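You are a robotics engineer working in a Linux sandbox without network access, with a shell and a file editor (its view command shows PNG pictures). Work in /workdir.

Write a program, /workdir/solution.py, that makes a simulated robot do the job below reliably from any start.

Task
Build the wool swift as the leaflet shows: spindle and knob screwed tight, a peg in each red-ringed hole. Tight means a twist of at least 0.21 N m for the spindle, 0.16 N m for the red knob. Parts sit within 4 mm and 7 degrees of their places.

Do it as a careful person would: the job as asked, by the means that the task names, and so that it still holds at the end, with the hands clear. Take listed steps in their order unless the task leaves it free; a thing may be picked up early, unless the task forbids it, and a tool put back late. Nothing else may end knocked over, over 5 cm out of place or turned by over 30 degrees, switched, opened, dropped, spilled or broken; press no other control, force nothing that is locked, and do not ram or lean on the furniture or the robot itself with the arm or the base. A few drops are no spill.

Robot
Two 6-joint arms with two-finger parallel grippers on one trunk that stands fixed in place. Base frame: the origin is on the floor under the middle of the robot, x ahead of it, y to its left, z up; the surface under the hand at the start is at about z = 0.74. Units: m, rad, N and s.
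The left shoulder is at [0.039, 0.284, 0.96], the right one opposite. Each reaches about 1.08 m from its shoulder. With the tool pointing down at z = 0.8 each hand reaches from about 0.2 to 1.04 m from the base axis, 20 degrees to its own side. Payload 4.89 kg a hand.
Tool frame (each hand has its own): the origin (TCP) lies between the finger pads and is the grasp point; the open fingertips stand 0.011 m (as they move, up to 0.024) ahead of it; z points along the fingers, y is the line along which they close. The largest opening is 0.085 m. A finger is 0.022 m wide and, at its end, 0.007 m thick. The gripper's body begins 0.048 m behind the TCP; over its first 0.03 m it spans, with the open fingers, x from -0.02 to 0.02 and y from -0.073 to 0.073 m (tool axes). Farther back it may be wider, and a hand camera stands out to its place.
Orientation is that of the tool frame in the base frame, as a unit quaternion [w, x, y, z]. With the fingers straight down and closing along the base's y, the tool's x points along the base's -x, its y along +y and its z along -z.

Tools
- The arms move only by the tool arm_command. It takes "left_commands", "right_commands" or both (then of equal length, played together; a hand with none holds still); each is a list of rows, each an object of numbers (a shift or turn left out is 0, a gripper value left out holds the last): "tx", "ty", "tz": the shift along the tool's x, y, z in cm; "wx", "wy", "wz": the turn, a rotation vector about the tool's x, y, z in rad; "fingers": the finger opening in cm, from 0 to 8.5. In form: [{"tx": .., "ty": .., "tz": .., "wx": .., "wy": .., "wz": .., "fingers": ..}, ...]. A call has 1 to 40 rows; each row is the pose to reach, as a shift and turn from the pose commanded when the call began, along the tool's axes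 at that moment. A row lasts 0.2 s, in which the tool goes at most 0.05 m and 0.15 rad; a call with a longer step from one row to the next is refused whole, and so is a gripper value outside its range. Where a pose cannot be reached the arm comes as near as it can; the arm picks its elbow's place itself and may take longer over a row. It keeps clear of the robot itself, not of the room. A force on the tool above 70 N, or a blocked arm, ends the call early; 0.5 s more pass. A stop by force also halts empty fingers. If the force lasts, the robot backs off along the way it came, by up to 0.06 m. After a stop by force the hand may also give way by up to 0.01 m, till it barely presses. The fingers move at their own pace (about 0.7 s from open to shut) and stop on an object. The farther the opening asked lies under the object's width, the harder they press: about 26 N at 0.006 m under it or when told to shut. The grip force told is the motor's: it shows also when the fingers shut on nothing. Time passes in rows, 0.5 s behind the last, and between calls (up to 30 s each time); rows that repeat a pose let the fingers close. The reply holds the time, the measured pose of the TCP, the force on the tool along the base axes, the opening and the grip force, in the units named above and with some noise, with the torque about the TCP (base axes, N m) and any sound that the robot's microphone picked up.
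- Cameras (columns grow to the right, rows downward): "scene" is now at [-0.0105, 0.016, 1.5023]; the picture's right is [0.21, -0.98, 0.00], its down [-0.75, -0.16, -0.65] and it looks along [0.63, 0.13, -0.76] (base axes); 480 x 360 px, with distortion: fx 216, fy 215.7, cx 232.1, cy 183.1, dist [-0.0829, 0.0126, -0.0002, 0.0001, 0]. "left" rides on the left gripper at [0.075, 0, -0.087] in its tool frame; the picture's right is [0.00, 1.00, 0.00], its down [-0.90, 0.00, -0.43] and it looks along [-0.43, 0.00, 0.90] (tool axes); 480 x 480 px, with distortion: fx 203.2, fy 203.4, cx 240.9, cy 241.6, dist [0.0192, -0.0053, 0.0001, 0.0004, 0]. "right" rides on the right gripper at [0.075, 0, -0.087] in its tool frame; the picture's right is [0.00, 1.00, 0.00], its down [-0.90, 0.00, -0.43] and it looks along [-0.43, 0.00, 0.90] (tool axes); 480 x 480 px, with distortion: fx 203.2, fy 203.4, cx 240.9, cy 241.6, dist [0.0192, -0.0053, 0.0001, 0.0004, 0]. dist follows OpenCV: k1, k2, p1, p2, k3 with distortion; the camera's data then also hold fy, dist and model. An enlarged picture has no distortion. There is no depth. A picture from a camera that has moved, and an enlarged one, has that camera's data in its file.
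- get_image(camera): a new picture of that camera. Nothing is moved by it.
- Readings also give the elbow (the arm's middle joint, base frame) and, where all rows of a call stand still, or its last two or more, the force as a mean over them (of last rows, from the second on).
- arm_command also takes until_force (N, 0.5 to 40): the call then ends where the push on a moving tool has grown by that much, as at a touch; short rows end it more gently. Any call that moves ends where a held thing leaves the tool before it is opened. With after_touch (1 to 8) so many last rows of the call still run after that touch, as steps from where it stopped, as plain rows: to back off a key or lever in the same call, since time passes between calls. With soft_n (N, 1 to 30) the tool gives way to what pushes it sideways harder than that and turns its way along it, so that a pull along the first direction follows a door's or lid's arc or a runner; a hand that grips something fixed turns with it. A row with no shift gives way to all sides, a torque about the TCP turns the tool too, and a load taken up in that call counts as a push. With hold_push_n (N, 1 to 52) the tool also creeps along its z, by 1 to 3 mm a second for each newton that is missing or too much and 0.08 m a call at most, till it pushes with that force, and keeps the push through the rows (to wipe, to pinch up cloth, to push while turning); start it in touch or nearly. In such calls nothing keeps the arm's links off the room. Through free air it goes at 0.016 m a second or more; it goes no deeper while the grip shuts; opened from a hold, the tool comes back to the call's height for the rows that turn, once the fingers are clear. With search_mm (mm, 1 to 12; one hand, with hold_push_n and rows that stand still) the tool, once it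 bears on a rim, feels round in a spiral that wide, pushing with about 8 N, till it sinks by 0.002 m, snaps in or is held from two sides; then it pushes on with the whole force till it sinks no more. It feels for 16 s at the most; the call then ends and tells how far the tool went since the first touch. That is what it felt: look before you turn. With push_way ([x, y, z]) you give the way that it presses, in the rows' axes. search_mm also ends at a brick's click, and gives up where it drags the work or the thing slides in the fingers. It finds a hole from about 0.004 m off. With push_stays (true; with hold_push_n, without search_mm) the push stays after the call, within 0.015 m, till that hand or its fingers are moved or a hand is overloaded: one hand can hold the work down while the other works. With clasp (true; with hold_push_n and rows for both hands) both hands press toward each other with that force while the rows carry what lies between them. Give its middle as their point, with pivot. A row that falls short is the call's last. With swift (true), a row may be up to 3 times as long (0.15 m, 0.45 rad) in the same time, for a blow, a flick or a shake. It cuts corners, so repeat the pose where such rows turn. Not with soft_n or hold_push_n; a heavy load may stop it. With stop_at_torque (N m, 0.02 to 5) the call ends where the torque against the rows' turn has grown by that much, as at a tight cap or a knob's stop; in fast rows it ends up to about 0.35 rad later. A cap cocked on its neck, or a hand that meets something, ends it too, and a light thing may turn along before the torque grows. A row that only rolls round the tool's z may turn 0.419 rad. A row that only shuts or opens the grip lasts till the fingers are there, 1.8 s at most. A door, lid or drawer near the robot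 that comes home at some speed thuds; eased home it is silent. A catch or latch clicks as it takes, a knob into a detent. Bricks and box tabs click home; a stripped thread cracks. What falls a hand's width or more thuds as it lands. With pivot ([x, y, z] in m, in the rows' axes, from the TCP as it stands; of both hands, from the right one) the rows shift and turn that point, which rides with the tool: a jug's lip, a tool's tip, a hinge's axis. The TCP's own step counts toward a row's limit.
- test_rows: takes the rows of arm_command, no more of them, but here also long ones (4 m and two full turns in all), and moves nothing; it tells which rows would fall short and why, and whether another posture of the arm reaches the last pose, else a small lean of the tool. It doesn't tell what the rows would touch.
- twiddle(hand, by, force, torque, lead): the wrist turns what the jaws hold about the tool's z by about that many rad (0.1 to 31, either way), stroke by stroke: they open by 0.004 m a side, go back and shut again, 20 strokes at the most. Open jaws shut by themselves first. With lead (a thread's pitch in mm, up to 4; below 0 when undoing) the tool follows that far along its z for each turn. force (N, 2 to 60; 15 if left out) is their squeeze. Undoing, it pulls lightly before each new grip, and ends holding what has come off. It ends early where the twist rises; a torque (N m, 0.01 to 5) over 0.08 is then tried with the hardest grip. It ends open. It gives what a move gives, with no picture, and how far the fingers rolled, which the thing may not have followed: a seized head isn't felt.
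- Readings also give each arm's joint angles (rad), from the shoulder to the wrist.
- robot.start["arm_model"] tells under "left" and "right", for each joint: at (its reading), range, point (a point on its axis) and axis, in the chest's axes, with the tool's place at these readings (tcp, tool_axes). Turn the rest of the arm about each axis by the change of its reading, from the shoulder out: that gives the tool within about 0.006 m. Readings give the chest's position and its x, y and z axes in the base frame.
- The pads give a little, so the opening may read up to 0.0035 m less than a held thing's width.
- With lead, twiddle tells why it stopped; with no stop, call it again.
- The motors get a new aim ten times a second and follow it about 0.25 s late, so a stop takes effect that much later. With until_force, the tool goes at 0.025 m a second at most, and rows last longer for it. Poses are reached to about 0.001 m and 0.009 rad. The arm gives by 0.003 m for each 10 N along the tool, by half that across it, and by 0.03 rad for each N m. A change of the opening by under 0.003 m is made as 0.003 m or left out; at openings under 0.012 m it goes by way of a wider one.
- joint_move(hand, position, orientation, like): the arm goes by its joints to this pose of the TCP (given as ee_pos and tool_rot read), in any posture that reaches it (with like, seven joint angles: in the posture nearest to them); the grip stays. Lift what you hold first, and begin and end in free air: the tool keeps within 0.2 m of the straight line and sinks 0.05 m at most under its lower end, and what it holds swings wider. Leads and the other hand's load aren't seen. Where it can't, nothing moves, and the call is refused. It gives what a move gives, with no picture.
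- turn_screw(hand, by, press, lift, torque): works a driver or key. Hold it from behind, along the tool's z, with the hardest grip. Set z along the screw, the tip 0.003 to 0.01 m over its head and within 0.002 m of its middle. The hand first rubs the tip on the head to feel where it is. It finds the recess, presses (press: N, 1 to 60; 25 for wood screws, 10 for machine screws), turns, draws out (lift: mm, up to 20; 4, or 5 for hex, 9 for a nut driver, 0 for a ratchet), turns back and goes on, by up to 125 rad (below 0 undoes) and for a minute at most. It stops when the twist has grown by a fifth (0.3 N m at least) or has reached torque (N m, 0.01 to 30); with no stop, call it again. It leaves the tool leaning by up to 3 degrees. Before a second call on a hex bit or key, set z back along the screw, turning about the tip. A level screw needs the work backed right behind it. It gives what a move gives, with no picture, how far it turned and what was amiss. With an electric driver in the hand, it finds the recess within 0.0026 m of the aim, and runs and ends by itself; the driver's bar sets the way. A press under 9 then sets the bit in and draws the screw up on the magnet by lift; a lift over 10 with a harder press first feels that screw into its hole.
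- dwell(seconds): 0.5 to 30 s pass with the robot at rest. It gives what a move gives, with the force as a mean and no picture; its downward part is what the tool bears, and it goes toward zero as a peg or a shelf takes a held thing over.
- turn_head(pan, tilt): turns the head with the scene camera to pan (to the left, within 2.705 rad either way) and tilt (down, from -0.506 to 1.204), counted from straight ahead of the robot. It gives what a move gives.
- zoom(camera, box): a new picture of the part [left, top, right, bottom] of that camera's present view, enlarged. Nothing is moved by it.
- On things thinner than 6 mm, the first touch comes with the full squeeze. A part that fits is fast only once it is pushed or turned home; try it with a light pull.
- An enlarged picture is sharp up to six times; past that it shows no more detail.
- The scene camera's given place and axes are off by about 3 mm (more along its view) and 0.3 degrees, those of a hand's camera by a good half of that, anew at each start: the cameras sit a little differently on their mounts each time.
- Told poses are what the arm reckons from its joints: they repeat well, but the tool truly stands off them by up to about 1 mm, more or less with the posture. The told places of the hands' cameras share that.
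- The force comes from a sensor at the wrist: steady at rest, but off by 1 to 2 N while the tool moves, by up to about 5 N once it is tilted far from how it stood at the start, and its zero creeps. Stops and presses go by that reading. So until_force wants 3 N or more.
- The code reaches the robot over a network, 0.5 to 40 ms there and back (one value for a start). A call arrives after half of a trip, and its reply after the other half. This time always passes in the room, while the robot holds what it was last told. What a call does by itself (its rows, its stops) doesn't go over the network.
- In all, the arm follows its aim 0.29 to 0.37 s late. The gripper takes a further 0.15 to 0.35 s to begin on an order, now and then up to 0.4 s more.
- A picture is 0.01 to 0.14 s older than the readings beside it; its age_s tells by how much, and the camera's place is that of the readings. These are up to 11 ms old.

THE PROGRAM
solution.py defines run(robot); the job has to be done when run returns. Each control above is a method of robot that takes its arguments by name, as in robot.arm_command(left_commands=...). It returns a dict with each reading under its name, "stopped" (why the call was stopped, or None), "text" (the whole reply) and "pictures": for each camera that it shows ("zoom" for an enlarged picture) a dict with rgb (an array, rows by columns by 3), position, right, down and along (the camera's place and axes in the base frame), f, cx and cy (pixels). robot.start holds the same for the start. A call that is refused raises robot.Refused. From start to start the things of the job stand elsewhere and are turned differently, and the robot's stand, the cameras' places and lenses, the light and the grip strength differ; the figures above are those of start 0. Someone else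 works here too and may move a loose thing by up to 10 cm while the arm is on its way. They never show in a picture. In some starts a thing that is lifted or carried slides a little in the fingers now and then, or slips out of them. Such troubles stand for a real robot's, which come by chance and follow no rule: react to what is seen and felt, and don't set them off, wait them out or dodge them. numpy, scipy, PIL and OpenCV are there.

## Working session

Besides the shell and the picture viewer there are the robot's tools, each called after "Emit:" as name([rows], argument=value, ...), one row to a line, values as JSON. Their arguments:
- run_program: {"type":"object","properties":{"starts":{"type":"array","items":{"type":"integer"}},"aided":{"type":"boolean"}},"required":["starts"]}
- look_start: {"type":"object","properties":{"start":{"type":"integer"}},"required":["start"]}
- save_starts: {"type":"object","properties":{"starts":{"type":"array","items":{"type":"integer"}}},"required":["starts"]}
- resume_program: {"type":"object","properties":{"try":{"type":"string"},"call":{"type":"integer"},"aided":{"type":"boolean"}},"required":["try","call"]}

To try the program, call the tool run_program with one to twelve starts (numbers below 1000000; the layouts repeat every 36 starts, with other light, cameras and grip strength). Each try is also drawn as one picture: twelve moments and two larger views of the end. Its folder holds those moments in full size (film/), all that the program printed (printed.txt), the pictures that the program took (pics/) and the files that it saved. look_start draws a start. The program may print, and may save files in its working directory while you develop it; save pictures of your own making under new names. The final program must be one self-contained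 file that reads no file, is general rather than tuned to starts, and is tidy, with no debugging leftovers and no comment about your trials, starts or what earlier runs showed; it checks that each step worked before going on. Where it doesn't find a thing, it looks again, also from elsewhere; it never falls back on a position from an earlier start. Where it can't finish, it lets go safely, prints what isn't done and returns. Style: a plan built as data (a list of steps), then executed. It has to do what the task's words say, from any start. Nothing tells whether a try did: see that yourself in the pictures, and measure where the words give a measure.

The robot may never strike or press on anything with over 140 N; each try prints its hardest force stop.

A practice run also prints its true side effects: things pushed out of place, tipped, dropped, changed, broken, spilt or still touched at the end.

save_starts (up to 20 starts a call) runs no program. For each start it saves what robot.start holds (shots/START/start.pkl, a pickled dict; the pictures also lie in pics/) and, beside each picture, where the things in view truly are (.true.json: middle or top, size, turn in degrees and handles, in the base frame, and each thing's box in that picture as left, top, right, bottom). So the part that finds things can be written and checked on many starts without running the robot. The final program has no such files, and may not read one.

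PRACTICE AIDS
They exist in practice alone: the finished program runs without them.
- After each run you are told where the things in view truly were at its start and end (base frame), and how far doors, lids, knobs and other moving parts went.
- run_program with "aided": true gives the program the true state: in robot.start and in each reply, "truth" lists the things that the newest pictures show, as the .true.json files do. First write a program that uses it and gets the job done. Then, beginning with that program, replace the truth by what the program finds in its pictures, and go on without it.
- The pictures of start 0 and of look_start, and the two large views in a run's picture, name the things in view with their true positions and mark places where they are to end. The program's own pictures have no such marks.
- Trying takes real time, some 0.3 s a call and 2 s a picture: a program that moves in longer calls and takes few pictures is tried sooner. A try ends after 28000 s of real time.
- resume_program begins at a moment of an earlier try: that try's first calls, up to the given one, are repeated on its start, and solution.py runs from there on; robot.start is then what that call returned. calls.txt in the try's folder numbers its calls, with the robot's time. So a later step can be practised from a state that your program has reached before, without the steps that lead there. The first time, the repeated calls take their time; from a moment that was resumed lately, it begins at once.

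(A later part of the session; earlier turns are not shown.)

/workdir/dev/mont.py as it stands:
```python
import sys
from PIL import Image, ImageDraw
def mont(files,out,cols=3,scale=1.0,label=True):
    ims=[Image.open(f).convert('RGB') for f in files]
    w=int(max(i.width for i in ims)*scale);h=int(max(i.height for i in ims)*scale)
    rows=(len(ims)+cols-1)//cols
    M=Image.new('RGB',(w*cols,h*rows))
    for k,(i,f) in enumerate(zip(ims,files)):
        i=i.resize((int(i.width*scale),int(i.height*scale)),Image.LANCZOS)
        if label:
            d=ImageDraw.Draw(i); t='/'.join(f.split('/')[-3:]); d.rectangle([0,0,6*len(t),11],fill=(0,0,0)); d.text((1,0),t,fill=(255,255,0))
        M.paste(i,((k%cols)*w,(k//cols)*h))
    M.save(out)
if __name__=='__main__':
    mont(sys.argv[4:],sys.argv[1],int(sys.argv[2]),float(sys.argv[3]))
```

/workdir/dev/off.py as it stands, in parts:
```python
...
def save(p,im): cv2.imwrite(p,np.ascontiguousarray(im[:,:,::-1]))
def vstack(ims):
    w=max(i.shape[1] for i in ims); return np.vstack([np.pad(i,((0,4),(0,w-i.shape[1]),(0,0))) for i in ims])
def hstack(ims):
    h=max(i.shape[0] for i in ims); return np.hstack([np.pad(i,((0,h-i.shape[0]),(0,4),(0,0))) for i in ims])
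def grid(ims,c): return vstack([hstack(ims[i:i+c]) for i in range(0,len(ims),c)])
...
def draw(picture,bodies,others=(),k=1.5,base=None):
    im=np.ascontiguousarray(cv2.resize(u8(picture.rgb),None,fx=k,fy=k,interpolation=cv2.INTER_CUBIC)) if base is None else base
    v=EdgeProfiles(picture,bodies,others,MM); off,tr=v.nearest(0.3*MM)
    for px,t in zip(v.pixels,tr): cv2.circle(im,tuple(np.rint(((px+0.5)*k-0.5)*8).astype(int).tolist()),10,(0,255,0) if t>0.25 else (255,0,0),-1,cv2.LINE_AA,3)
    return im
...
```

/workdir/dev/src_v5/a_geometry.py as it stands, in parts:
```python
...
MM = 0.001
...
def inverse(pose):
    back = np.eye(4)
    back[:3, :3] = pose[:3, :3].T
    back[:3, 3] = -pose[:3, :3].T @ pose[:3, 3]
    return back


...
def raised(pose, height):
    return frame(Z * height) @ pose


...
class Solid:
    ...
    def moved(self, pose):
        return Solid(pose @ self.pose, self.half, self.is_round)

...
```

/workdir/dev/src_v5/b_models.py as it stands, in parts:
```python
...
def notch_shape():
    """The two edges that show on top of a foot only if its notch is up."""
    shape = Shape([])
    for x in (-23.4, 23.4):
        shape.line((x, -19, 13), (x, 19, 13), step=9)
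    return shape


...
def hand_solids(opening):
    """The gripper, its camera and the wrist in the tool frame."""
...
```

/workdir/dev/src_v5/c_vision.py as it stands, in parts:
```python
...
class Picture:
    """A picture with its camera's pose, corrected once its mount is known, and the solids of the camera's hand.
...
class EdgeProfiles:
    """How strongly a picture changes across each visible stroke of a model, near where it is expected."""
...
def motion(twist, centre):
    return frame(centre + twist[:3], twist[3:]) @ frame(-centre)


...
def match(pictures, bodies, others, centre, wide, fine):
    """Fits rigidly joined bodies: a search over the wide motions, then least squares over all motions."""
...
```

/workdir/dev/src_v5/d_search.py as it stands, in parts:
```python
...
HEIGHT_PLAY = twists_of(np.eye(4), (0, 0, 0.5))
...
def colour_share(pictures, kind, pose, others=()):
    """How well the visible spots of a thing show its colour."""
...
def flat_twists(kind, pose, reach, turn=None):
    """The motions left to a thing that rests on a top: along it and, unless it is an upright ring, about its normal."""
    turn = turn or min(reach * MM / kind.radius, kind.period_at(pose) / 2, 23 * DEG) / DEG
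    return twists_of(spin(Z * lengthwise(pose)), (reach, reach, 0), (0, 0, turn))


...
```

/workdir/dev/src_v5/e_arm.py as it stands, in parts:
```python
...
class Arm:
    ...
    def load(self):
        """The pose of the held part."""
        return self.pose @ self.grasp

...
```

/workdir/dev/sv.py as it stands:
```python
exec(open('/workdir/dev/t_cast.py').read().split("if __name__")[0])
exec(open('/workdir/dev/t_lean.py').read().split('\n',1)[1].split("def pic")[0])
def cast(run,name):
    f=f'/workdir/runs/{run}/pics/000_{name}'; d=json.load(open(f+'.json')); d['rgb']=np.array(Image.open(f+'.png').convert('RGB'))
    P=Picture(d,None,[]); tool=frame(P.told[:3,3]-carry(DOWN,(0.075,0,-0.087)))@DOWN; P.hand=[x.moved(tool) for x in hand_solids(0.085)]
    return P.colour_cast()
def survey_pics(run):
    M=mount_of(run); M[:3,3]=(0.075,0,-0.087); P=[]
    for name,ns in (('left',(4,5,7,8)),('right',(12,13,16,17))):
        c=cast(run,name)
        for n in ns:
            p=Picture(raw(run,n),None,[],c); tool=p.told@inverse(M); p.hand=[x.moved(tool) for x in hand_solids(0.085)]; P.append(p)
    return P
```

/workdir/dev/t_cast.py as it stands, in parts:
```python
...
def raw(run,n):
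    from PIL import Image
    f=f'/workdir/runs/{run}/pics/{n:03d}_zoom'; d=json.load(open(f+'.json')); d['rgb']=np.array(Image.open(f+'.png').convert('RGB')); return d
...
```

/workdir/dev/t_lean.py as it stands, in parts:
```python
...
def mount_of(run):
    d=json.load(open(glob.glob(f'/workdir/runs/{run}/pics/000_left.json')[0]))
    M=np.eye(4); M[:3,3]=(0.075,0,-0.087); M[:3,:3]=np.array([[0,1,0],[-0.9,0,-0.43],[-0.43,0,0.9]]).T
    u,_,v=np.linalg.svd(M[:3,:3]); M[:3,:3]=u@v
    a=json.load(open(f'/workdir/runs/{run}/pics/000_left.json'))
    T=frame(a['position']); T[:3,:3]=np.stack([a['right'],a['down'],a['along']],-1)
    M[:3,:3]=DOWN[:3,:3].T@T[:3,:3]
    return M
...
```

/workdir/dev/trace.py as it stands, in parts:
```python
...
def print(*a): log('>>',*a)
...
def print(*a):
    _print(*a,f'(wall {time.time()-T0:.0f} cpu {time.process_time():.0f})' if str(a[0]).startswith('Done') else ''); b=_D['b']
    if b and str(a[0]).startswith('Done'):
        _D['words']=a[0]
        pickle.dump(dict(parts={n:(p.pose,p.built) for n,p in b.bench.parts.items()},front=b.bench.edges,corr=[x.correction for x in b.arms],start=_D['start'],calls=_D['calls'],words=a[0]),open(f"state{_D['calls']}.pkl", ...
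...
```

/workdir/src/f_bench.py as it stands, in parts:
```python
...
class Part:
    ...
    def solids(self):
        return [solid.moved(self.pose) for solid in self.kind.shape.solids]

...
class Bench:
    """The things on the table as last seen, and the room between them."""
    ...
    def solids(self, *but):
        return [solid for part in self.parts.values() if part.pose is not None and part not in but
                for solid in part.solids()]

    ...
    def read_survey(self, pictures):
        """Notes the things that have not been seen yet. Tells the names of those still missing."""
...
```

```bash
cd /workdir && sed -n 18,50p runs/066_start233/calls.txt | cut -c1-170; ls runs/066_start233/pics | head -60 | tr '\n' ' '; echo; ls runs/066_start233; cat dev/t_cast.py | head -30
```

```text
18 65.6 s zoom
19 68.0 s arm_command
20 70.2 s arm_command
21 70.3 s zoom
22 72.2 s arm_command
23 75.6 s arm_command
24 75.6 s zoom
25 75.7 s zoom
26 80.0 s arm_command
27 80.1 s zoom
28 80.1 s zoom
29 88.0 s arm_command
30 93.5 s arm_command
31 93.5 s zoom
32 96.0 s arm_command
33 98.3 s arm_command
34 98.3 s zoom
35 100.3 s arm_command
36 102.5 s arm_command
37 102.5 s zoom
38 105.3 s arm_command
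39 105.4 s zoom
40 108.2 s arm_command
41 108.2 s zoom
42 114.5 s arm_command
43 114.5 s zoom
44 114.5 s zoom
45 117.9 s arm_command
46 117.9 s zoom
47 118.0 s zoom
48 122.0 s arm_command
49 126.3 s arm_command
50 126.4 s zoom
000_left.json 000_left.png 000_right.json 000_right.png 000_scene.json 000_scene.png 004_zoom.json 004_zoom.png 005_zoom.json 005_zoom.png 007_zoom.json 007_zoom.png 008_zoom.json 008_zoom.png 012_zoom.json 012_zoom.png 013_zoom.json 013_zoom.png 016_zoom.json 016_zoom.png 017_zoom.json 017_zoom.png 023_zoom.json 023_zoom.png 026_zoom.json 026_zoom.png 030_zoom.json 030_zoom.png 031_zoom.json 031_zoom.png 034_zoom.json 034_zoom.png 035_zoom.json 035_zoom.png 040_zoom.json 040_zoom.png 043_zoom.json 043_zoom.png 047_zoom.json 047_zoom.png 049_zoom.json 049_zoom.png 052_zoom.json 052_zoom.png 055_zoom.json 055_zoom.png 056_zoom.json 056_zoom.png 058_zoom.json 058_zoom.png 059_zoom.json 059_zoom.png 063_zoom.json 063_zoom.png 064_zoom.json 064_zoom.png 067_zoom.json 067_zoom.png 068_zoom.json 068_zoom.png 
calls.txt
film
film.png
pics
printed.txt
solution.py
exec(open('/workdir/dev/off.py').read())
BN=pickle.load(open('/workdir/dev/benches.pkl','rb'))
RUNS={}
for d in sorted(glob.glob('/workdir/runs/0[3-6]*_start*')):
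    Z_=sorted(int(f.split('/')[-1][:3]) for f in glob.glob(d+'/pics/*_zoom.json'))
    if len(Z_)>=8 and Z_[:8]==[4,5,7,8,12,13,16,17]: RUNS[int(d.split('start')[1])]=d.split('/')[-1]
def chroma(rgb):
    r,g,b=np.moveaxis(rgb+0.02,-1,0); return np.stack([np.log(r/g),np.log(b/g),g],-1)
def raw(run,n):
    from PIL import Image
    f=f'/workdir/runs/{run}/pics/{n:03d}_zoom'; d=json.load(open(f+'.json')); d['rgb']=np.array(Image.open(f+'.png').convert('RGB')); return d
if __name__=='__main__':
    grid=np.array([(x,y,TABLE) for x in np.arange(0.42,0.95,0.01) for y in np.arange(-0.3,0.7,0.01)])
    out={}
    for s,run in sorted(RUNS.items()):
        poses=BN[s%36][0]
        for side,ns in (('L',(4,5,7,8)),('R',(12,13,16,17))):
            P=[Picture(raw(run,n),np.eye(4),[]) for n in ns]
            row={'table':np.median(np.vstack([chroma(p.colours_at(grid))[p.shows(grid)] for p in P]),0)}
            for name in ('pale arm','dark arm','lower foot','upper foot','parts board'):
                pts=carry(poses[name],ON_TABLE[name].spots); c=np.vstack([chroma(p.colours_at(pts))[p.shows(pts)] for p in P])
                if len(c)>6: row[name]=np.median(c,0)
            out[s,side]=row
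    pickle.dump(out,open('/tmp/cast.pkl','wb'))
    T=np.array([r['table'] for r in out.values()]); print(len(T),'table',np.percentile(T,[0,5,25,50,75,95,100],axis=0).T.round(2))
    for k in np.argsort(T[:,1]-T[:,0])[[0,1,2,3,4,5,-3,-2,-1]]: print(list(out)[k],{n[:5]:v.round(2).tolist() for n,v in list(out.values())[k].items()})
    for name in ('pale arm','dark arm','lower foot','upper foot','parts board'):
        A=np.array([np.r_[r['table'],r[name]] for r in out.values() if name in r])
        print(name,len(A),'median',np.median(A[:,3:],0).round(2),*[f"slope {np.polyfit(A[:,i],A[:,3+i],1)[0]:.2f} sd {A[:,3+i].std():.3f}->{(A[:,3+i]-np.polyval(np.polyfit(A[:,i],A[:,3+i],1),A[:,i])).std():.3f}" for i in (0,1)])
```

```bash
cd /workdir && cat src/e_arm.py
```

```text
# ---------------------------------------------------------------- one arm

DOWN = spin(Y * np.pi)
MOST_LEAN = 58 * DEG
ROW_KEYS = ("tx", "ty", "tz", "wx", "wy", "wz")
FELL_SHORT = "it could go no farther"


def pointing(place, yaw=0.0, lean=(0, 0, 0)):
    """A tool pose: fingers down, turned by yaw about the vertical, then leant by a rotation vector."""
    return frame(place, lean) @ spin(Z * yaw) @ DOWN


@dataclass
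class Posture:
    """The arm's joints from the wrist to the elbow, its heading, its wrist's roll and the reach to spare."""
    joints: np.ndarray
    heading: float
    roll: float
    spare: float


class Arm:
    """Moves one hand, and takes pictures with its camera."""

    def __init__(self, link, side):
        self.link, self.side = link, side
        model = link.state["arm_model"][side]
        points = np.array(model["point"]) + link.state["chest position"]
        across = np.array(model["axis"][1])
        self.base = points[0]
        self.offset = (points[5] - self.base) @ across
        self.upper, self.fore = (np.linalg.norm(np.cross(points[b] - points[a], across)) for a, b in ((1, 3), (3, 4)))
        self.wrist = np.linalg.norm(points[6, :2] - points[5, :2])
        self.length = points[5, 2] - self.pose[2, 3]
        self.roll_limit = model["range"][6][1] - 0.08
        self.outward = np.sign(self.base[1])
        first = Picture(link.state["pictures"][side], None, self.solids())
        self.lens = np.r_[first.focal, first.centre, first.rgb.shape[1::-1]]
        self.mount, self.cast = inverse(self.pose) @ first.told, first.colour_cast()
        self.correction = self.held = self.grasp = None
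        self.width = self.open_to = self.rest_moment = 0.0
        self.aim, self.aim_checks = self.pose, 1

    def reading(self, name):
        return self.link.state[f"{self.side}_{name}"]

    @property
    def pose(self):
        w, x, y, z = self.reading("tool_rot")
        return frame(self.reading("ee_pos"), Rotation.from_quat([x, y, z, w]).as_rotvec())

    @property
    def opening(self):
        return float(self.reading("grip_width"))

    def posture(self, pose):
        """The elbow-up posture that reaches a tool pose, or None."""
        fingers = pose[:3, 2]
        last = pose[:3, 3] - self.length * fingers
        span = np.linalg.norm((last - self.base)[:2])
        if span < 0.3:
            return None
        heading = bearing(last - self.base) - np.arcsin(self.offset / span)
        ahead = np.array([np.cos(heading), np.sin(heading), 0])
        across = np.cross(Z, ahead)
        link = unit(np.cross(fingers, across))
        middle = last - self.wrist * link
        first = middle - self.offset * across
        reach = np.linalg.norm(first - self.base)
        spare = self.upper + self.fore - reach
        roll = float(np.arctan2(np.cross(pose[:3, 0], -link) @ fingers, -link @ pose[:3, 0]))
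        if spare < 2 * MM or reach < 0.2 or abs(roll) > self.roll_limit or abs(fingers @ across) > 0.9:
            return None
        lift = np.arccos((self.upper ** 2 + reach ** 2 - self.fore ** 2) / (2 * self.upper * reach))
        elbow = self.base + self.upper * carry(spin(-across * lift), (first - self.base) / reach)
        return Posture(np.array([last, middle, first, elbow]), heading, roll, spare)

    def strain(self, pose):
        """How awkward a tool pose is; infinite under the other arm, or if it or the place above is out of reach."""
        lean = angle_between(pose[:3, 2], -Z)
        posture = lean < MOST_LEAN and self.posture(raised(pose, 0.05)) and self.posture(pose)
        if not posture:
            return np.inf
        from_other = ((posture.joints[:3] - self.base * (1, -1, 1)) @ unit(X + self.outward * Y)).min()
        return (lean / (30 * DEG) + crowding(posture.spare, 2 * MM, 0.06) + crowding(from_other, 0.25, 0.33)
                + 0.1 * abs(posture.roll) - posture.spare + 0.7)

    def within_reach(self, pose):
        """The pose, drawn toward the arm's base as far as is needed to reach it."""
        inward = unit((self.base - pose[:3, 3]) * (1, 1, 0))
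        return next((drawn for step in range(15) if self.posture(drawn := frame(inward * step * 0.01) @ pose)), pose)

    def overhead(self, place):
        """The tool pose that points down at a place, or as near as it reaches, with the wrist not rolled."""
        pose = self.within_reach(pointing(place, bearing(place - self.base)))
        posture = self.posture(pose)
        if posture is None:
            raise Trouble(f"the {self.side} arm does not reach far enough")
        return pose @ spin(Z * posture.roll)

    def between(self, start, end, shares):
        """Poses on the straight way, with the wrist rolling the way round that its joint allows."""
        def parts(pose):
            lean = swing(-Z, pose[:3, 2])
            yaw = bearing(-(spin(-lean) @ pose)[:3, 0])
            posture = self.posture(pose)
            near = posture.heading + posture.roll if posture else bearing(pose[:3, 3] - self.base)
            return np.r_[pose[:3, 3], lean, near + wrapped(yaw - near)]
        first, second = parts(start), parts(end)
        if callable(shares):
            change = second - first
            shares = shares(np.linalg.norm(change[:3]), np.linalg.norm(change[3:6]) + abs(change[6]))
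        mixes = [first + share * (second - first) for share in shares]
        return [pointing(mix[:3], mix[6], mix[3:6]) for mix in mixes]

    def leg(self, start, end, step):
        def shares(distance, angle):
            count = int(np.ceil(max(distance / step, angle / 0.13, 1)))
            return np.arange(1, count + 1) / count
        return self.between(start, end, shares)

    def play(self, poses, fingers=None, **options):
        """Sends poses as rows, in as many calls as they need. Tells why the arm was stopped, if it was."""
        while poses:
            rows = []
            for pose in poses[:40]:
                change = inverse(self.aim) @ pose
                turn = turn_of(change)
                if np.linalg.norm(turn) > 2.9:
                    break
                rows.append(dict(zip(ROW_KEYS, np.r_[change[:3, 3] * 100, turn].tolist())))
                if fingers is not None:
                    rows[-1]["fingers"] = 100 * min(fingers, 85 * MM)
            stopped = self.link.call("arm_command", **{f"{self.side}_commands": rows}, **options)["stopped"]
            if stopped or gap(self.pose, poses[len(rows) - 1]) > 0.02:
                self.lose_aim()
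                return stopped or FELL_SHORT
            self.aim, poses = poses[len(rows) - 1], poses[len(rows):]
        return None

    def lose_aim(self):
        self.aim, self.aim_checks = self.pose, 1

    def check_aim(self):
        """Rows count from the commanded pose, which is not told. In free air the measured one scatters round it."""
        error = inverse(self.aim) @ self.pose
        if np.linalg.norm(error[:3, 3]) > 1.5 * MM or np.linalg.norm(turn_of(error)) > 0.015:
            return self.lose_aim()
        self.aim_checks = min(self.aim_checks + 1, 5)
        self.aim = self.aim @ frame(error[:3, 3] / self.aim_checks, turn_of(error) / self.aim_checks)

    def move(self, *waypoints, fingers=None, step=0.04):
        """Goes through the waypoints in free air. Short last rows make the arm end where it was sent.
        An arm that can go no farther backs out of that corner."""
        end = waypoints[-1]
        before = waypoints[-2] if len(waypoints) > 1 else self.aim
        back = before[:3, 3] - end[:3, 3]
        back = unit(back) if np.linalg.norm(back) > 6 * MM else Z
        poses = [self.aim]
        for start, goal in itertools.pairwise([self.aim, *waypoints[:-1], frame(back * 6 * MM) @ end]):
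            poses += self.leg(start, goal, step)
        stopped = self.play(poses[1:] + [frame(back * 3 * MM) @ end, end, end], fingers)
        if stopped == FELL_SHORT:
            reached = np.argmin([np.abs(pose - self.pose).sum() for pose in poses])
            self.play(self.leg(self.pose, poses[reached], step) + poses[:reached][::-1])
        if stopped:
            raise Trouble(f"the {self.side} arm was stopped on its way: {stopped}")
        self.check_aim()

    def settle(self, goal):
        """Goes to a goal nearby as exactly as the arm can."""
        for _ in range(3):
            self.move(goal)
            error = inverse(goal) @ self.pose
            if np.linalg.norm(error[:2, 3]) < 0.4 * MM and np.linalg.norm(turn_of(error)) < 0.005:
                break

    def feel(self, *waypoints, force=4.0, step=2.5 * MM):
        """Goes slowly through the waypoints until something is touched. Tells whether it was."""
        poses = []
        for start, goal in itertools.pairwise([self.aim, *waypoints]):
            poses += self.leg(start, goal, step)
        return bool(self.play(poses, until_force=force))

    def shut_on(self, width, name):
        self.width, self.open_to = width, self.opening
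        self.play([self.aim], fingers=0)
        if abs(self.opening - width) > 3.5 * MM:
            raise Trouble(f"the fingers did not shut on the {name} as they should")

    def release(self):
        if self.opening < self.open_to - 2 * MM:
            self.play([self.aim], fingers=self.open_to)
        self.held, self.open_to = None, 0.0

    @property
    def is_loaded(self):
        return self.opening > max(self.width - 8 * MM, 3 * MM)

    def check_load(self):
        if not self.is_loaded:
            raise Trouble(f"the {self.held.name} slipped out of the fingers")
        self.held.pose = self.load

    def moment(self, centre):
        """The torque that the hand feels about the vertical through a point."""
        return float((self.reading("torque") + np.cross(self.pose[:3, 3] - centre, self.reading("contact_force")))[2])

    def solids(self):
        return [solid.moved(self.pose) for solid in hand_solids(self.opening)]

    @property
    def load(self):
        """The pose of the held part."""
        return self.pose @ self.grasp

    def zoom(self, box):
        data = self.link.call("zoom", camera=self.side, box=[float(edge) for edge in box])["pictures"]["zoom"]
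        return Picture(data, self.correction, self.solids(), self.cast)

    def picture_of(self, points):
        """An enlarged picture of the square part of the view that holds these points."""
        local = carry(inverse(self.pose @ self.mount), points)
        size = self.lens[3:]
        pixels = np.clip(self.lens[0] * local[:, :2] / np.maximum(local[:, 2:], 0.02) + self.lens[1:3], 0, size)
        low, high = pixels.min(0), pixels.max(0)
        half = np.clip((high - low).max() / 2, size.min() / 12, size.min() / 2 - 8)
        middle = np.clip((low + high) / 2, half, size - half)
        return self.zoom([*(middle - half), *(middle + half)])


class Link:
    """The robot's controls, with the newest readings."""

    def __init__(self, robot):
        self.robot = robot
        self.state = dict(robot.start)

    def call(self, control, **arguments):
        try:
            reply = getattr(self.robot, control)(**arguments)
        except self.robot.Refused as refusal:
            raise Trouble(f"{control} was refused: {refusal}") from refusal
        self.state.update(reply)
        return reply
```

```bash
cd /workdir && cat > dev/t_grasp.py <<'EOF'
exec(open('/workdir/dev/sv.py').read())
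run='066_start233'
P=survey_pics(run)
b=Bench(); print(b.read_survey(P))
M=mount_of(run)
def P_at(run,n,side,opening):
    p=Picture(raw(run,n),None,[],cast(run,side)); tool=p.told@inverse(M); p.hand=[x.moved(tool) for x in hand_solids(opening)]; return p,tool
part=b['lower foot']
ims=[]
for n in (23,26,40,43):
  for side in ('left',):
    p,tool=P_at(run,n,side,0.05)
    others=b.solids(part)
    for reach in (4,8):
        tw=np.vstack([flat_twists(part.kind,part.pose,reach),p.doubt])
        f=match([p],[(part.kind.shape,part.pose)],others,part.pose[:3,3],tw,HEIGHT_PLAY)
        pose=f.motion@part.pose
        views=[EdgeProfiles(p,[(notch_shape(),pose)],others,2*MM)]
        e=np.hstack([v.strength.max(1) for v in views])
        print(n,side,mm(tool[:3,3]),reach,f'sup {f.support:.2f}',f.strokes,mm(pose[:3,3]),'notch',len(e),np.round(np.median(e),3) if len(e) else None,np.round(np.sort(e),3),'colour',round(colour_share([p],part.kind,pose,others),2))
    ims.append(draw(p,[(part.kind.shape,pose)],others,k=1.0))
    if n==23: part.pose=raised(pose,part.pose[2,3]-pose[2,3])
save('/tmp/g.png',grid(ims,2))
EOF
python3 dev/t_grasp.py
```

```text
[]
23 left (880.6 218.2 813.7) 4 sup 0.96 100 (921.3 222.9 753.4) notch 10 0.07 [0.043 0.044 0.045 0.047 0.054 0.087 0.089 0.124 0.13  0.143] colour 0.89
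23 left (880.6 218.2 813.7) 8 sup 0.96 100 (921.3 222.9 753.4) notch 10 0.07 [0.043 0.044 0.045 0.047 0.054 0.087 0.089 0.124 0.13  0.143] colour 0.89
26 left (882.6 221.2 763.7) 4 sup 0.52 71 (922.4 222.9 752.6) notch 5 0.031 [0.019 0.028 0.031 0.04  0.041] colour 1.0
26 left (882.6 221.2 763.7) 8 sup 0.52 71 (922.4 222.9 752.5) notch 5 0.031 [0.019 0.028 0.031 0.04  0.041] colour 1.0
40 left (879.1 219.1 813.3) 4 sup 0.81 100 (921.2 222.7 753.1) notch 10 0.074 [0.041 0.043 0.051 0.053 0.053 0.095 0.101 0.103 0.13  0.134] colour 0.89
40 left (879.1 219.1 813.3) 8 sup 0.81 100 (921.2 222.7 753.1) notch 10 0.074 [0.041 0.043 0.051 0.053 0.053 0.095 0.101 0.103 0.13  0.134] colour 0.89
43 left (882.1 221.0 763.8) 4 sup 0.47 71 (922.3 222.8 752.9) notch 5 0.032 [0.013 0.024 0.032 0.039 0.088] colour 1.0
43 left (882.1 221.0 763.8) 8 sup 0.47 71 (922.3 222.8 752.8) notch 5 0.033 [0.013 0.024 0.033 0.039 0.045] colour 1.0
```

View /tmp/g.png

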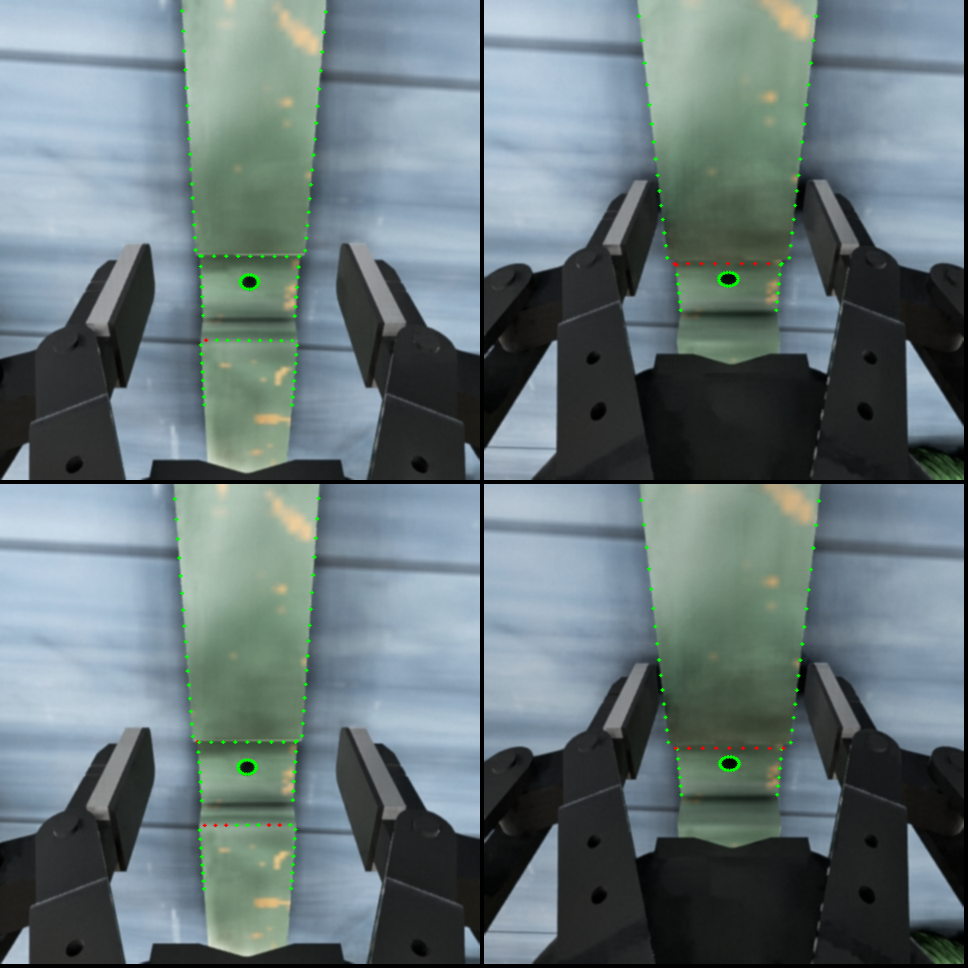

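```bash
cd /workdir && ls runs/066_start232/pics | grep png | sed -n 12,60p | tr '\n' ' '; python3 - <<'EOF'
import json,glob
for f in sorted(glob.glob('/workdir/runs/066_start232/pics/*_zoom.json'))[20:50]:
    d=json.load(open(f)); print(f[-13:-10],[round(x,3) for x in d['position']],round(d['f']))
EOF
```

```text
023_zoom.png 027_zoom.png 033_zoom.png 038_zoom.png 043_zoom.png 045_zoom.png 048_zoom.png 050_zoom.png 056_zoom.png 058_zoom.png 061_zoom.png 063_zoom.png 064_zoom.png 071_zoom.png 074_zoom.png 079_zoom.png 087_zoom.png 092_zoom.png 099_zoom.png 100_zoom.png 102_zoom.png 103_zoom.png 108_zoom.png 116_zoom.png 119_zoom.png 121_zoom.png 125_zoom.png 126_zoom.png 128_zoom.png 129_zoom.png 133_zoom.png 134_zoom.png 136_zoom.png 137_zoom.png 141_zoom.png 143_zoom.png 146_zoom.png 148_zoom.png 152_zoom.png 157_zoom.png 165_zoom.png 169_zoom.png 179_zoom.png 196_zoom.png 215_zoom.png 218_zoom.png 222_zoom.png 229_zoom.png 231_zoom.png 064 [0.538, 0.185, 0.925] 403
071 [0.554, 0.036, 0.901] 310
074 [0.557, 0.038, 0.851] 213
079 [0.531, 0.146, 0.878] 309
087 [0.53, 0.149, 0.903] 546
092 [0.931, -0.097, 0.93] 382
099 [0.74, -0.088, 1.14] 403
100 [0.74, -0.088, 1.14] 404
102 [0.771, -0.163, 1.146] 403
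103 [0.771, -0.163, 1.146] 404
108 [0.941, -0.103, 0.929] 378
116 [0.85, -0.055, 0.881] 415
119 [0.833, -0.172, 0.904] 457
121 [0.865, -0.186, 0.905] 456
125 [0.426, 0.5, 1.146] 403
126 [0.426, 0.5, 1.146] 404
128 [0.713, 0.499, 1.133] 403
129 [0.713, 0.499, 1.133] 404
133 [0.425, -0.149, 1.145] 403
134 [0.425, -0.149, 1.145] 404
136 [0.712, -0.15, 1.133] 403
137 [0.712, -0.15, 1.133] 404
141 [0.859, -0.056, 0.881] 398
143 [0.866, -0.122, 0.903] 442
146 [0.866, -0.136, 0.903] 442
148 [0.965, -0.071, 0.928] 440
152 [0.938, -0.102, 0.88] 338
157 [0.443, 0.022, 0.805] 292
165 [0.441, 0.02, 0.899] 553
169 [0.531, 0.336, 0.839] 527
```

```bash
cd /workdir && python3 dev/mont.py /tmp/m.png 3 0.7 runs/066_start232/pics/{092,099,100,108,148,152}_zoom.png
```

```text
(no output)
```

View /tmp/m.png

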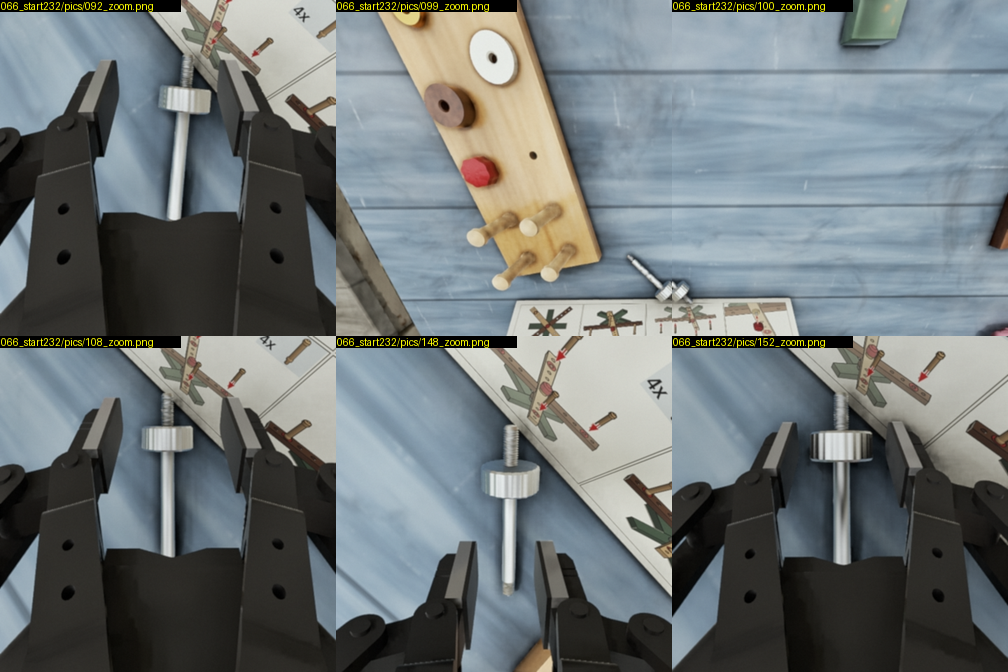

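```bash
cd /workdir && cat dev/mk.sh; cat dev/trace.py 2>/dev/null | head -120; cat src/g_grips.py
```

```text
#!/bin/bash
cd /workdir; cat src/*.py dev/trace.py "$@" > solution.py; python3 -c "import ast;ast.parse(open('solution.py').read())"


# ---- development tracing
import pickle,traceback,time
np.set_printoptions(precision=4,suppress=True,linewidth=200)
LOG=open('log.txt','w'); T0=time.time(); _D={'n':0,'link':None,'calls':0,'b':None}
def log(*a):
    l=_D['link']; LOG.write(f"[{_D['calls']} {l.state['time_s'] if l else 0:.0f}s] "+' '.join(map(str,a))+'\n'); LOG.flush()
def print(*a): log('>>',*a)
def mm(v): return '('+' '.join(f'{x*1000:.1f}' for x in np.atleast_1d(v))+')'
def dg(v): return '('+' '.join(f'{x/DEG:.1f}' for x in np.atleast_1d(v))+')'
TN={'spacer':'wooden spacer','collar':'brass collar','knob':'red knob'}
def terr(part,pose=None):
    pose=part.pose if pose is None else pose
    T=[t for t in _D['link'].state.get('truth') or [] if t['name']==TN.get(part.name,part.name.split(' ')[0] if part.kind is PEG else part.name)]
    if not T or pose is None: return ''
    c=carry(pose,Z*(0.025 if part.kind is SPINDLE else 0.0345 if part.kind is PEG else 0))
    t=min(T,key=lambda t:np.linalg.norm(c-t['centre']))
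    return 'err'+mm(c-t['centre'])+(f" yaw{wrapped(bearing(pose[:3,0])-t['yaw']*DEG,np.pi)/DEG:.1f}" if not part.kind.is_round else '')+(f" tilt{t['tilt']}" if t['tilt'] else '')
def wrap(cls,name):
    def deco(f):
        g=getattr(cls,name); setattr(cls,name,lambda *a,**k:f(g,*a,**k))
    return deco
@wrap(Link,'call')
def _(g,s,control,**k):
    _D['link']=s; r=g(s,control,**k); _D['calls']+=1
    if r.get('stopped') and 'changed by as much' not in r['stopped']: log('  STOP',control,r['stopped'][:150])
    for line in r['text'].split('\n'):
        if line.strip() and 'of its own' not in line and not line.startswith(('time_s','left_','right_','chest','head pan','stopped','fingers rolled','strokes','right joints','left joints')) and line[:25] not in _D.setdefault('said',[])[-1:]: _D['said'].append(line[:25] if control in('zoom','dwell') else ''); log('  TEXT',line[:150])
    if control=='twiddle': log('  twiddle',round(k['by'],1),r['text'].split('head pan')[1][22:].replace('\n',' | ')[:200],'z',r['right_ee_pos'][2])
    return r
@wrap(Arm,'zoom')
def _(g,s,box):
    p=g(s,box); _D['n']+=1; p.n=_D['n']
    pickle.dump(dict(n=len([f for f in _D.setdefault('z',[])]),told=p.told,pose=p.pose,focal=p.focal,centre=p.centre,rgb=cv2.imencode('.png',s.link.state['pictures']['zoom']['rgb'])[1],tool=s.pose,opening=s.opening,side=s.side,grasp=s.grasp,held=s.held and s.held.name,parts={n:(q.pose,q.built) for n,q in _D['b'].bench.parts.items()},truth=s.link.state.get('truth')),open(f'p{p.n:03d}.pkl','wb')); return p
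_match=match; LAST=[]
def match(pictures,bodies,others,centre,wide,fine):
    f=_match(pictures,bodies,others,centre,wide,fine); f.dims=wide; LAST.append((f,bodies,others,centre)); return f
def overlay(picture,tag):
    if not hasattr(picture,'ov'):
        picture.ov=np.ascontiguousarray(cv2.resize((np.clip(picture.rgb,0,1)*255).astype(np.uint8),None,fx=1.5,fy=1.5,interpolation=cv2.INTER_CUBIC)[:,:,::-1]); picture.fn=f"ov{picture.n:03d}.jpg"; picture.ty=0
    f,bodies,others,centre=max(LAST,key=lambda e:e[0].support)
    v=EdgeProfiles(picture,[(s,f.motion@p) for s,p in bodies],others,MM)
    if len(v.points):
        off,tr=v.nearest(0.3*MM)
        for px,t in zip(v.pixels,tr): cv2.circle(picture.ov,tuple(np.rint(((px+0.5)*1.5-0.5)*8).astype(int).tolist()),10,(0,255,0) if t>0.25 else (0,0,255),-1,cv2.LINE_AA,3)
    picture.ty+=18; cv2.putText(picture.ov,f'{tag} {f.support:.2f}',(4,picture.ty+10),0,0.55,(255,0,255),2); cv2.imwrite(picture.fn,picture.ov,[1,85]); return picture.fn[:-4]
@wrap(Mover,'track')
def _(g,s,picture,parts,centre,*a,**k):
    LAST.clear(); r=g(s,picture,parts,centre,*a,**k); f=best_of(e[0] for e in LAST)
    log('  track',overlay(picture,parts[0].name),parts[0].name,'OK' if r else 'NO',f'{f.support:.2f}/{f.strokes}',mm(carry(f.motion,centre)-centre),dg(turn_of(f.motion)[2]),terr(parts[0]),'' if r else f'colour {colour_share([picture],parts[0].kind,f.motion@parts[0].pose,s.bench.solids(*parts)):.2f}'); return r
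@wrap(Mover,'check_grasp')
def _(g,s,arm,picture):
    LAST.clear(); before=arm.grasp
    try: g(s,arm,picture)
    finally: log('  grasp',overlay(picture,'held'),arm.held.name,*[f'{e[0].support:.2f}/{e[0].strokes}' for e in LAST],mm((arm.grasp-before)[:3,3]),dg(turn_of(arm.grasp@inverse(before))),terr(arm.held,arm.load))
@wrap(Arm,'feel')
def _(g,s,*w,**k):
    r=g(s,*w,**k); log('  feel',s.side[0],k.get('force',4),'hit' if r else 'free',mm((s.pose-w[-1])[:3,3]),'F',np.round(s.reading('contact_force')).astype(int)); return r
@wrap(Arm,'settle')
def _(g,s,goal):
    c=_D['calls']; g(s,goal); e=inverse(goal)@s.pose
    if _D['calls']-c>1: log('  settle',_D['calls']-c,mm(e[:3,3]),dg(turn_of(e)))
@wrap(Arm,'shut_on')
def _(g,s,*a):
    try: g(s,*a)
    finally: log('  shut',s.side[0],mm(s.opening),s.reading('grasp_force'))
def yaws(): return ' '.join(f"{t['name']}:{t['yaw']:.0f}/{t['centre'][2]}" for t in _D['link'].state.get('truth') or [] if t['name'] in('spindle','red knob','lower foot','dark arm'))
FELT=[]
@wrap(Arm,'moment')
def _(g,s,c):
    r=g(s,c); FELT.append(r-s.rest_moment); return r
@wrap(Handler,'tighten')
def _(g,s,*a):
    FELT.clear(); y=yaws(); r=g(s,*a); log('  tighten',r,f'zero {s.right.rest_moment:.2f}',' '.join(f'{x*100:.0f}' for x in FELT),'|',y,'->',yaws()); return r
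@wrap(Bench,'shift')
def _(g,s,part,moved):
    d=carry(moved,part.pose[:3,3])-part.pose[:3,3]
    if np.linalg.norm(d)>0.012: log('  MOVED',part.name,mm(d),dg(turn_of(moved)[2]))
    g(s,part,moved)
@wrap(Planner,'plan')
def _(g,s,part,*a):
    m=g(s,part,*a)
    if m is None: log('  plan NONE',part.name,np.round(part.pose[:3,3],3)); return m
    log('  plan',part.name,f"{m.arm.side[0]} w{m.width*1000:.0f}/{m.opening*1000:.0f} lean{angle_between(m.tool[:3,2],-Z)/DEG:.0f} yaw{bearing(-m.tool[:3,0])/DEG:.0f}",np.round(part.pose[:3,3],3),'' if m.is_last else f'VIA {np.round(m.goal[:2,3],2)}'); return m
@wrap(Planner,'dragging')
def _(g,s,part):
    r=g(s,part); log('  roll',part.name,r[0].side,f'lean{angle_between(r[1][:3,2],-Z)/DEG:.0f} tip',mm(carry(r[1],Z*tip_reach(0))-part.pose[:3,3]),'stroke',mm(r[2]),np.round(part.pose[:3,3],3),terr(part)); return r
@wrap(Bench,'spot')
def _(g,s,pictures,part,lifts=(0,),near=None):
    t=time.process_time(); r=g(s,pictures,part,lifts,near)
    if len(lifts)>1: log('  spot',part.name,f'p{pictures[0].n}-{pictures[-1].n} {time.process_time()-t:.0f}s',*[f'{np.round(p[:3,3],3)} {terr(part,p)};' for p in r[:2]],'' if r else [(t['centre'],t['tilt']) for t in _D['link'].state.get('truth') or [] if t['name'].split()[-1] in part.name])
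    return r
@wrap(Mover,'sees')
def _(g,s,arm,part,*a):
    r=g(s,arm,part,*a)
    if LAST and len(getattr(LAST[-1][0],'dims',[]))>4: log('  loose',part.name,r,f'{LAST[-1][0].support:.2f}',f'tilt {angle_between(part.pose[:3,2],Z)/DEG:.0f}',terr(part))
    return r
_mc=mount_correction
def mount_correction(*a):
    c=_mc(*a); log('  mount',mm(c[:3,3]),np.round(turn_of(c)/DEG,2)); return c
@wrap(Handler,'__init__')
def _(g,s,robot):
    R=min(RESUMES,key=lambda e:abs(e[0]-robot.start['time_s']))[1] if globals().get('RESUMES') else None
    if R:
        now=dict(robot.start); first=R['start']
        class Old: start=first
        g(s,Old); s.link.robot=robot; s.link.state.update(now); [x.lose_aim() for x in s.arms]; _D['calls']=R['calls']; s.bench.edges=R['front'] if isinstance(R['front'],tuple) else (R['front'],-0.45,0.8); _D['start']=first
        for n,(p,built) in R['parts'].items(): s.bench[n].pose,s.bench[n].built=p,built
        for n,p in R.get('lost',{}).items(): s.bench[n].lose(p)
        _D['words']=R['words']
        for x,c in zip(s.arms,R['corr']): x.correction=c
        PLAN[:]=[p for i,p in enumerate(PLAN) if (not s.bench[p.arguments[0]].built if p.in_any_order else i>[f'Done: {p.words}.' for p in PLAN].index(R['words']))]
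    else:
        g(s,robot); st={k:v for k,v in robot.start.items() if k!='truth'}
        st['pictures']={k:{**{kk:vv for kk,vv in v.items() if kk!='truth'},'rgb':np.zeros_like(v['rgb'])} for k,v in st['pictures'].items() if k!='scene'}; _D['start']=st
    _D['b']=s
    if globals().get('UNTIL'): del PLAN[[UNTIL in p.words for p in PLAN].index(True)+1:]
_print=print
def print(*a):


# ---------------------------------------------------------------- choosing grips

TIP_GAP = 1.5 * MM
LEAD_OF_TIPS = 10 * MM
STROKE = 85 * DEG
DRAG = 30 * MM
FOOT_END = Hold(0, 45, 6)
ARM_SIDE = Hold(0, 36, 6)
TILTS = np.array([0, 12, -12, 24, -24, 36, -36, 46, -46, 53, -53]) * DEG


@dataclass
class Move:
    """One pick and place: the arm, its tool pose at the pick, the part's width there, the opening, and where to."""
    arm: Arm
    tool: np.ndarray
    width: float
    opening: float
    goal: np.ndarray
    is_last: bool = True


def tool_at(point, closing, tilt, hold, floor):
    """The tool pose that holds a point from above, tilted about the closing direction, with the tips above a floor."""
    fingers = carry(spin(closing * tilt), unit(closing * closing[2] - Z))
    sideways = np.cross(closing, fingers)
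    spare = point[2] - floor - TIP_GAP - 11 * MM * abs(sideways[2])
    depth = min(hold.depth * MM, spare / -fingers[2])
    if depth < min(hold.depth * MM, 0):
        return None
    tool = frame(point + fingers * (depth - tip_reach(hold.width * MM)))
    tool[:3, :3] = np.stack([sideways, closing, fingers], -1)
    return tool


def grips(kind, pose, holds=None, floor=None, tilts=TILTS):
    """(hold, tool pose) pairs for a part at this pose. A bar is held beside its middle, which the camera then sees."""
    floor = floor or max(carry(pose, kind.shape.skin)[:, 2].min(), TABLE)
    for hold in holds or kind.holds:
        if kind.is_round and abs(pose[2, 2]) > (0.99 if kind.has_tip else 0.9):
            closings = [] if hold.on_faces else level_directions()
        else:
            across = unit(np.cross(Z, pose[:3, 2])) if kind.is_round else pose[:3, 1]
            closings = [side * (pose[:3, 2] if hold.on_faces else across) for side in (1, -1)]
        for closing, tilt in itertools.product(closings, tilts):
            point = carry(pose, Z * hold.height * MM) + np.cross(closing, Z) * hold.aside * MM
            tool = tool_at(point, closing, tilt, hold, floor)
            if tool is not None:
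                yield hold, tool


def shuts_freely(kind, pose, hold, tool):
    """Whether nothing but the pads meets the part when the fingers shut."""
    own = [solid.moved(pose) for solid in kind.shape.solids]
    return clearance(carry(tool, hand_skin(round(hold.width + 2))), own) > 0.3 * MM


def touches(part, away):
    """Ways to draw a round part off with the shut fingertips: (cost, place of their leading edge, lean, stroke).
    They rake it from behind or, pressed onto its top, drag it if it stands and roll it if it lies."""
    stands, heights = is_upright(part.pose), part.skin()[:, 2]
    if not part.kind.is_round or (stands and part.kind.has_tip):
        return
    for hold, lean in itertools.product(part.kind.holds[:2], np.array([0, 15, 28, 38, 46, 53]) * DEG):
        radius, middle = hold.width / 2 * MM, carry(part.pose, Z * hold.height * MM)
        crest = np.r_[middle[:2], heights.max()] if stands else middle + Z * radius
        drop = crest[2] - heights.min() - 7 * MM
        yield 0, crest - away * (radius + 4 * MM + drop * np.tan(lean)) - Z * drop, lean, DRAG
        for lead in spread(0, radius - 3 * MM, 2 * MM) if stands else spread(4, 17, 1.5) * MM if not lean else ():
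            yield 1 + lead / 4 / MM, crest + away * lead, lean, DRAG if stands else 2 * (20 * MM - lead)


def alike(kind, pose):
    """The poses in which a part fills the same place."""
    return [pose @ spin(Z * angle * DEG) for angle in range(0, 360, 15 if kind.is_round else 180)]


class Planner:
    """Finds the arm and the grip that can take a part to a goal."""

    def __init__(self, bench, arms):
        self.bench, self.arms = bench, arms

    def best_goal(self, arm, part, tool_in_part, opening, goals):
        """The cost and the goal at which a grip is easiest to let go of."""
        others = self.bench.solids(part)
        tools = [(goal @ tool_in_part, goal) for goal in goals]
        options = [(arm.strain(tool), (tool, goal)) for tool, goal in tools]
        return cheapest(options, lambda option: (self.bench.squeeze(arm, option[0], opening, others), option[1]), 6)

    def direct(self, part, pose, goals):
        """The cost and the move that takes a part from a pose to a goal in one go."""
        others = self.bench.solids(part)

        def judge(option):
            arm, hold, tool, opening = option
            if not shuts_freely(part.kind, pose, hold, tool):
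                return np.inf, None
            cost = self.bench.squeeze(arm, tool, opening, others)
            if np.isinf(cost):
                return cost, None
            further, goal = self.best_goal(arm, part, inverse(pose) @ tool, opening, goals)
            return cost + further, Move(arm, tool, hold.width * MM, opening, goal)

        options = []
        for (hold, tool), arm in itertools.product(grips(part.kind, pose), self.arms):
            hides_tip = part.kind.has_tip and tool[:3, 0] @ pose[:3, 2] > 0.3
            lean = min(angle_between((goal @ inverse(pose) @ tool)[:3, 2], -Z) for goal in goals[:2])
            if lean < MOST_LEAN and not hides_tip:
                cost = hold.cost + arm.strain(tool) + 0.1 * angle_between(tool[:3, 0], arm.pose[:3, 0])
                for gape, extra in ((16, 0), (9, 0.8)):
                    options.append((cost + extra, (arm, hold, tool, (hold.width + gape) * MM)))
        return cheapest(options, judge, 14)

    def onto_table(self, part, near, rests, onward):
        """The move that sets a part down near a pose, where and how the onward cost from there is low.
        Leaning fingers may reach the table a little before the part does."""
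        def judge(place):
            cost = onward(place)
            if np.isinf(cost):
                return cost, None
            goals = [raised(goal, LEAD_OF_TIPS) for goal in self.same_rest(part, place)]
            further, move = self.direct(part, part.pose, goals)
            return cost + further, move

        if self.direct(part, part.pose, [part.pose])[1] is None:
            return None
        move = cheapest(self.bench.free_places(part, near, rests), judge, 6)[1]
        return move and replace(move, goal=raised(move.goal, -LEAD_OF_TIPS), is_last=False)

    @staticmethod
    def same_rest(part, place):
        """The goals that leave a part resting at this place. One that already lies so keeps its side up."""
        if part.kind.is_round and not is_upright(place) and not is_upright(part.pose):
            return [frame(place[:3, 3], Z * (bearing(place[:3, 2]) - bearing(part.pose[:3, 2])))
                    @ frame(-part.pose[:3, 3]) @ part.pose]
        return alike(part.kind, place)

    def plan(self, part, goals):
        """The next move that brings a part toward a goal, or None. A toppled ring or knob is first stood up."""
        kind, halfway = part.kind, frame((part.pose[:3, 3] + goals[0][:3, 3]) / 2)
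        if kind.is_round and not kind.has_tip and part.pose[2, 2] < 0.7:
            return self.onto_table(part, halfway, [kind.rests[1 if is_upright(part.pose) else 0]], lambda place: 0.0)
        return (self.direct(part, part.pose, goals)[1]
                or self.onto_table(part, halfway, kind.rests, lambda place: self.direct(part, place, goals)[0]))

    def release_at(self, arm, pose):
        """The cost and the goal for letting the held part go at a pose, or at one that fills the same place."""
        return self.best_goal(arm, arm.held, inverse(arm.grasp), arm.open_to, alike(arm.held.kind, pose))

    def aside(self, arm):
        """A free place on the table where the held part can be set down with the present grip."""
        places = self.bench.free_places(arm.held, arm.load, arm.held.kind.rests)
        goal = cheapest(places, functools.partial(self.release_at, arm), 6)[1]
        if goal is None:
            raise Trouble(f"there is no room to set the {arm.held.name} down")
        return goal

    def dragging(self, part):
        """The arm, its tool pose with the shut tips behind a round part or on it, and the stroke that frees it."""
        others, skin, across = self.bench.solids(part), part.skin(), unit(np.cross(Z, part.pose[:3, 2]))
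        column, options = np.vstack([skin, skin + Z * 0.06]), []
        for away in level_directions() if is_upright(part.pose) else (across, -across):
            if clearance(skin + away * DRAG / 3, others) < min(clearance(skin, others), MM):
                continue
            tightness = -clearance(column + away * DRAG, others) / (5 * MM)
            for (cost, edge, lean, length), arm, side in itertools.product(touches(part, away), self.arms, (1, -1)):
                upright = pointing(Z * tip_reach(0) - away * 11 * MM, bearing(side * away))
                tool = frame(edge, np.cross(Z, away) * lean) @ upright
                options.append((tightness + cost + arm.strain(tool), (arm, tool, away * length)))

        def judge(option):
            arm, tool, stroke = option
            poses = (tool, frame(stroke) @ tool, raised(tool, 0.02))
            return 0.0 if all(self.bench.room(arm, pose, 0, others) > 1.5 * MM for pose in poses) else np.inf, option

        choice = cheapest(options, judge)[1]
        if choice is None:
            raise Trouble(f"there is no room to take the {part.name}")
        return choice

    def steadying(self, arm, feet):
        """A tool pose on the end of a foot that leans away and leaves the room over the spindle to the other hand."""
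        solids = self.bench.solids() + [drum(110, 120, 400).moved(feet[0].pose)]
        options = []
        for foot, side, flip, tilt in itertools.product(feet, (1, -1), (1, -1), (28, 38, 48)):
            outward = side * foot.pose[:3, 0]
            end = foot.pose[:3, 3] + outward * 0.105
            tool = tool_at(end, flip * np.cross(Z, outward), flip * tilt * DEG, FOOT_END, TABLE)
            options.append((arm.strain(tool) + 3 * (1 - outward[1] * arm.outward), tool))
        tool = cheapest(options, lambda tool: (self.bench.squeeze(arm, tool, FOOT_END.opening, solids), tool))[1]
        if tool is None:
            raise Trouble("there is no room to hold the feet")
        return tool

    def turning(self, arm, part, hold, underside, tilts, others):
        """A tool pose on an upright part from which the hand can turn it clockwise by a stroke."""
        def judge(tool):
            if not shuts_freely(part.kind, part.pose, hold, tool):
                return np.inf, None
            return max(self.bench.squeeze(arm, pose, hold.opening, others) for pose in swept(tool)), tool

        def swept(tool):
            return [turned_about(tool, part.pose[:3, 3], -Z * angle) for angle in np.linspace(0, STROKE, 4)]

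        away = unit(arm.base * (0, 1, 0))
        options = [(max(map(arm.strain, swept(tool))) + 2 * swept(tool)[1][:3, 2] @ away, tool)
                   for _, tool in grips(part.kind, part.pose, [hold], part.pose[2, 3] + underside * MM, tilts)]
        tool = cheapest(options, judge, 10)[1]
        if tool is None:
            raise Trouble(f"there is no room to turn the {part.name}")
        return tool

    def swinging(self, bars, angles):
        """The arm, its tool pose on one of the swift's arms, and one of the angles by which they are free to turn."""
        centre, solids, options = bars[0].pose[:3, 3], self.bench.solids(), []
        loose = self.bench.solids(*self.bench.riding_on(bars[0]))
        for angle in angles:
            sweep = [carry(turned_about(bar.pose, centre, Z * turn), bar.kind.shape.skin)
                     for bar in bars for turn in spread(0, angle, 3 * DEG)[1:]]
            cost = abs(angle) + crowding(clearance(np.vstack(sweep), loose), 2 * MM, 15 * MM)
            for arm, bar, side, flip in itertools.product(self.arms, bars, (1, -1), (1, -1)):
                tool = tool_at(carry(bar.pose, X * side * 0.088), flip * bar.pose[:3, 1], 0, ARM_SIDE, TABLE)
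                strain = arm.strain(tool) + arm.strain(turned_about(tool, centre, Z * angle))
                options.append((cost + strain, (arm, tool, angle)))
        choice = cheapest(options, lambda each: (self.bench.squeeze(*each[:2], ARM_SIDE.opening, solids), each))[1]
        if choice is None:
            raise Trouble("there is no room to turn the arms")
        return choice
```

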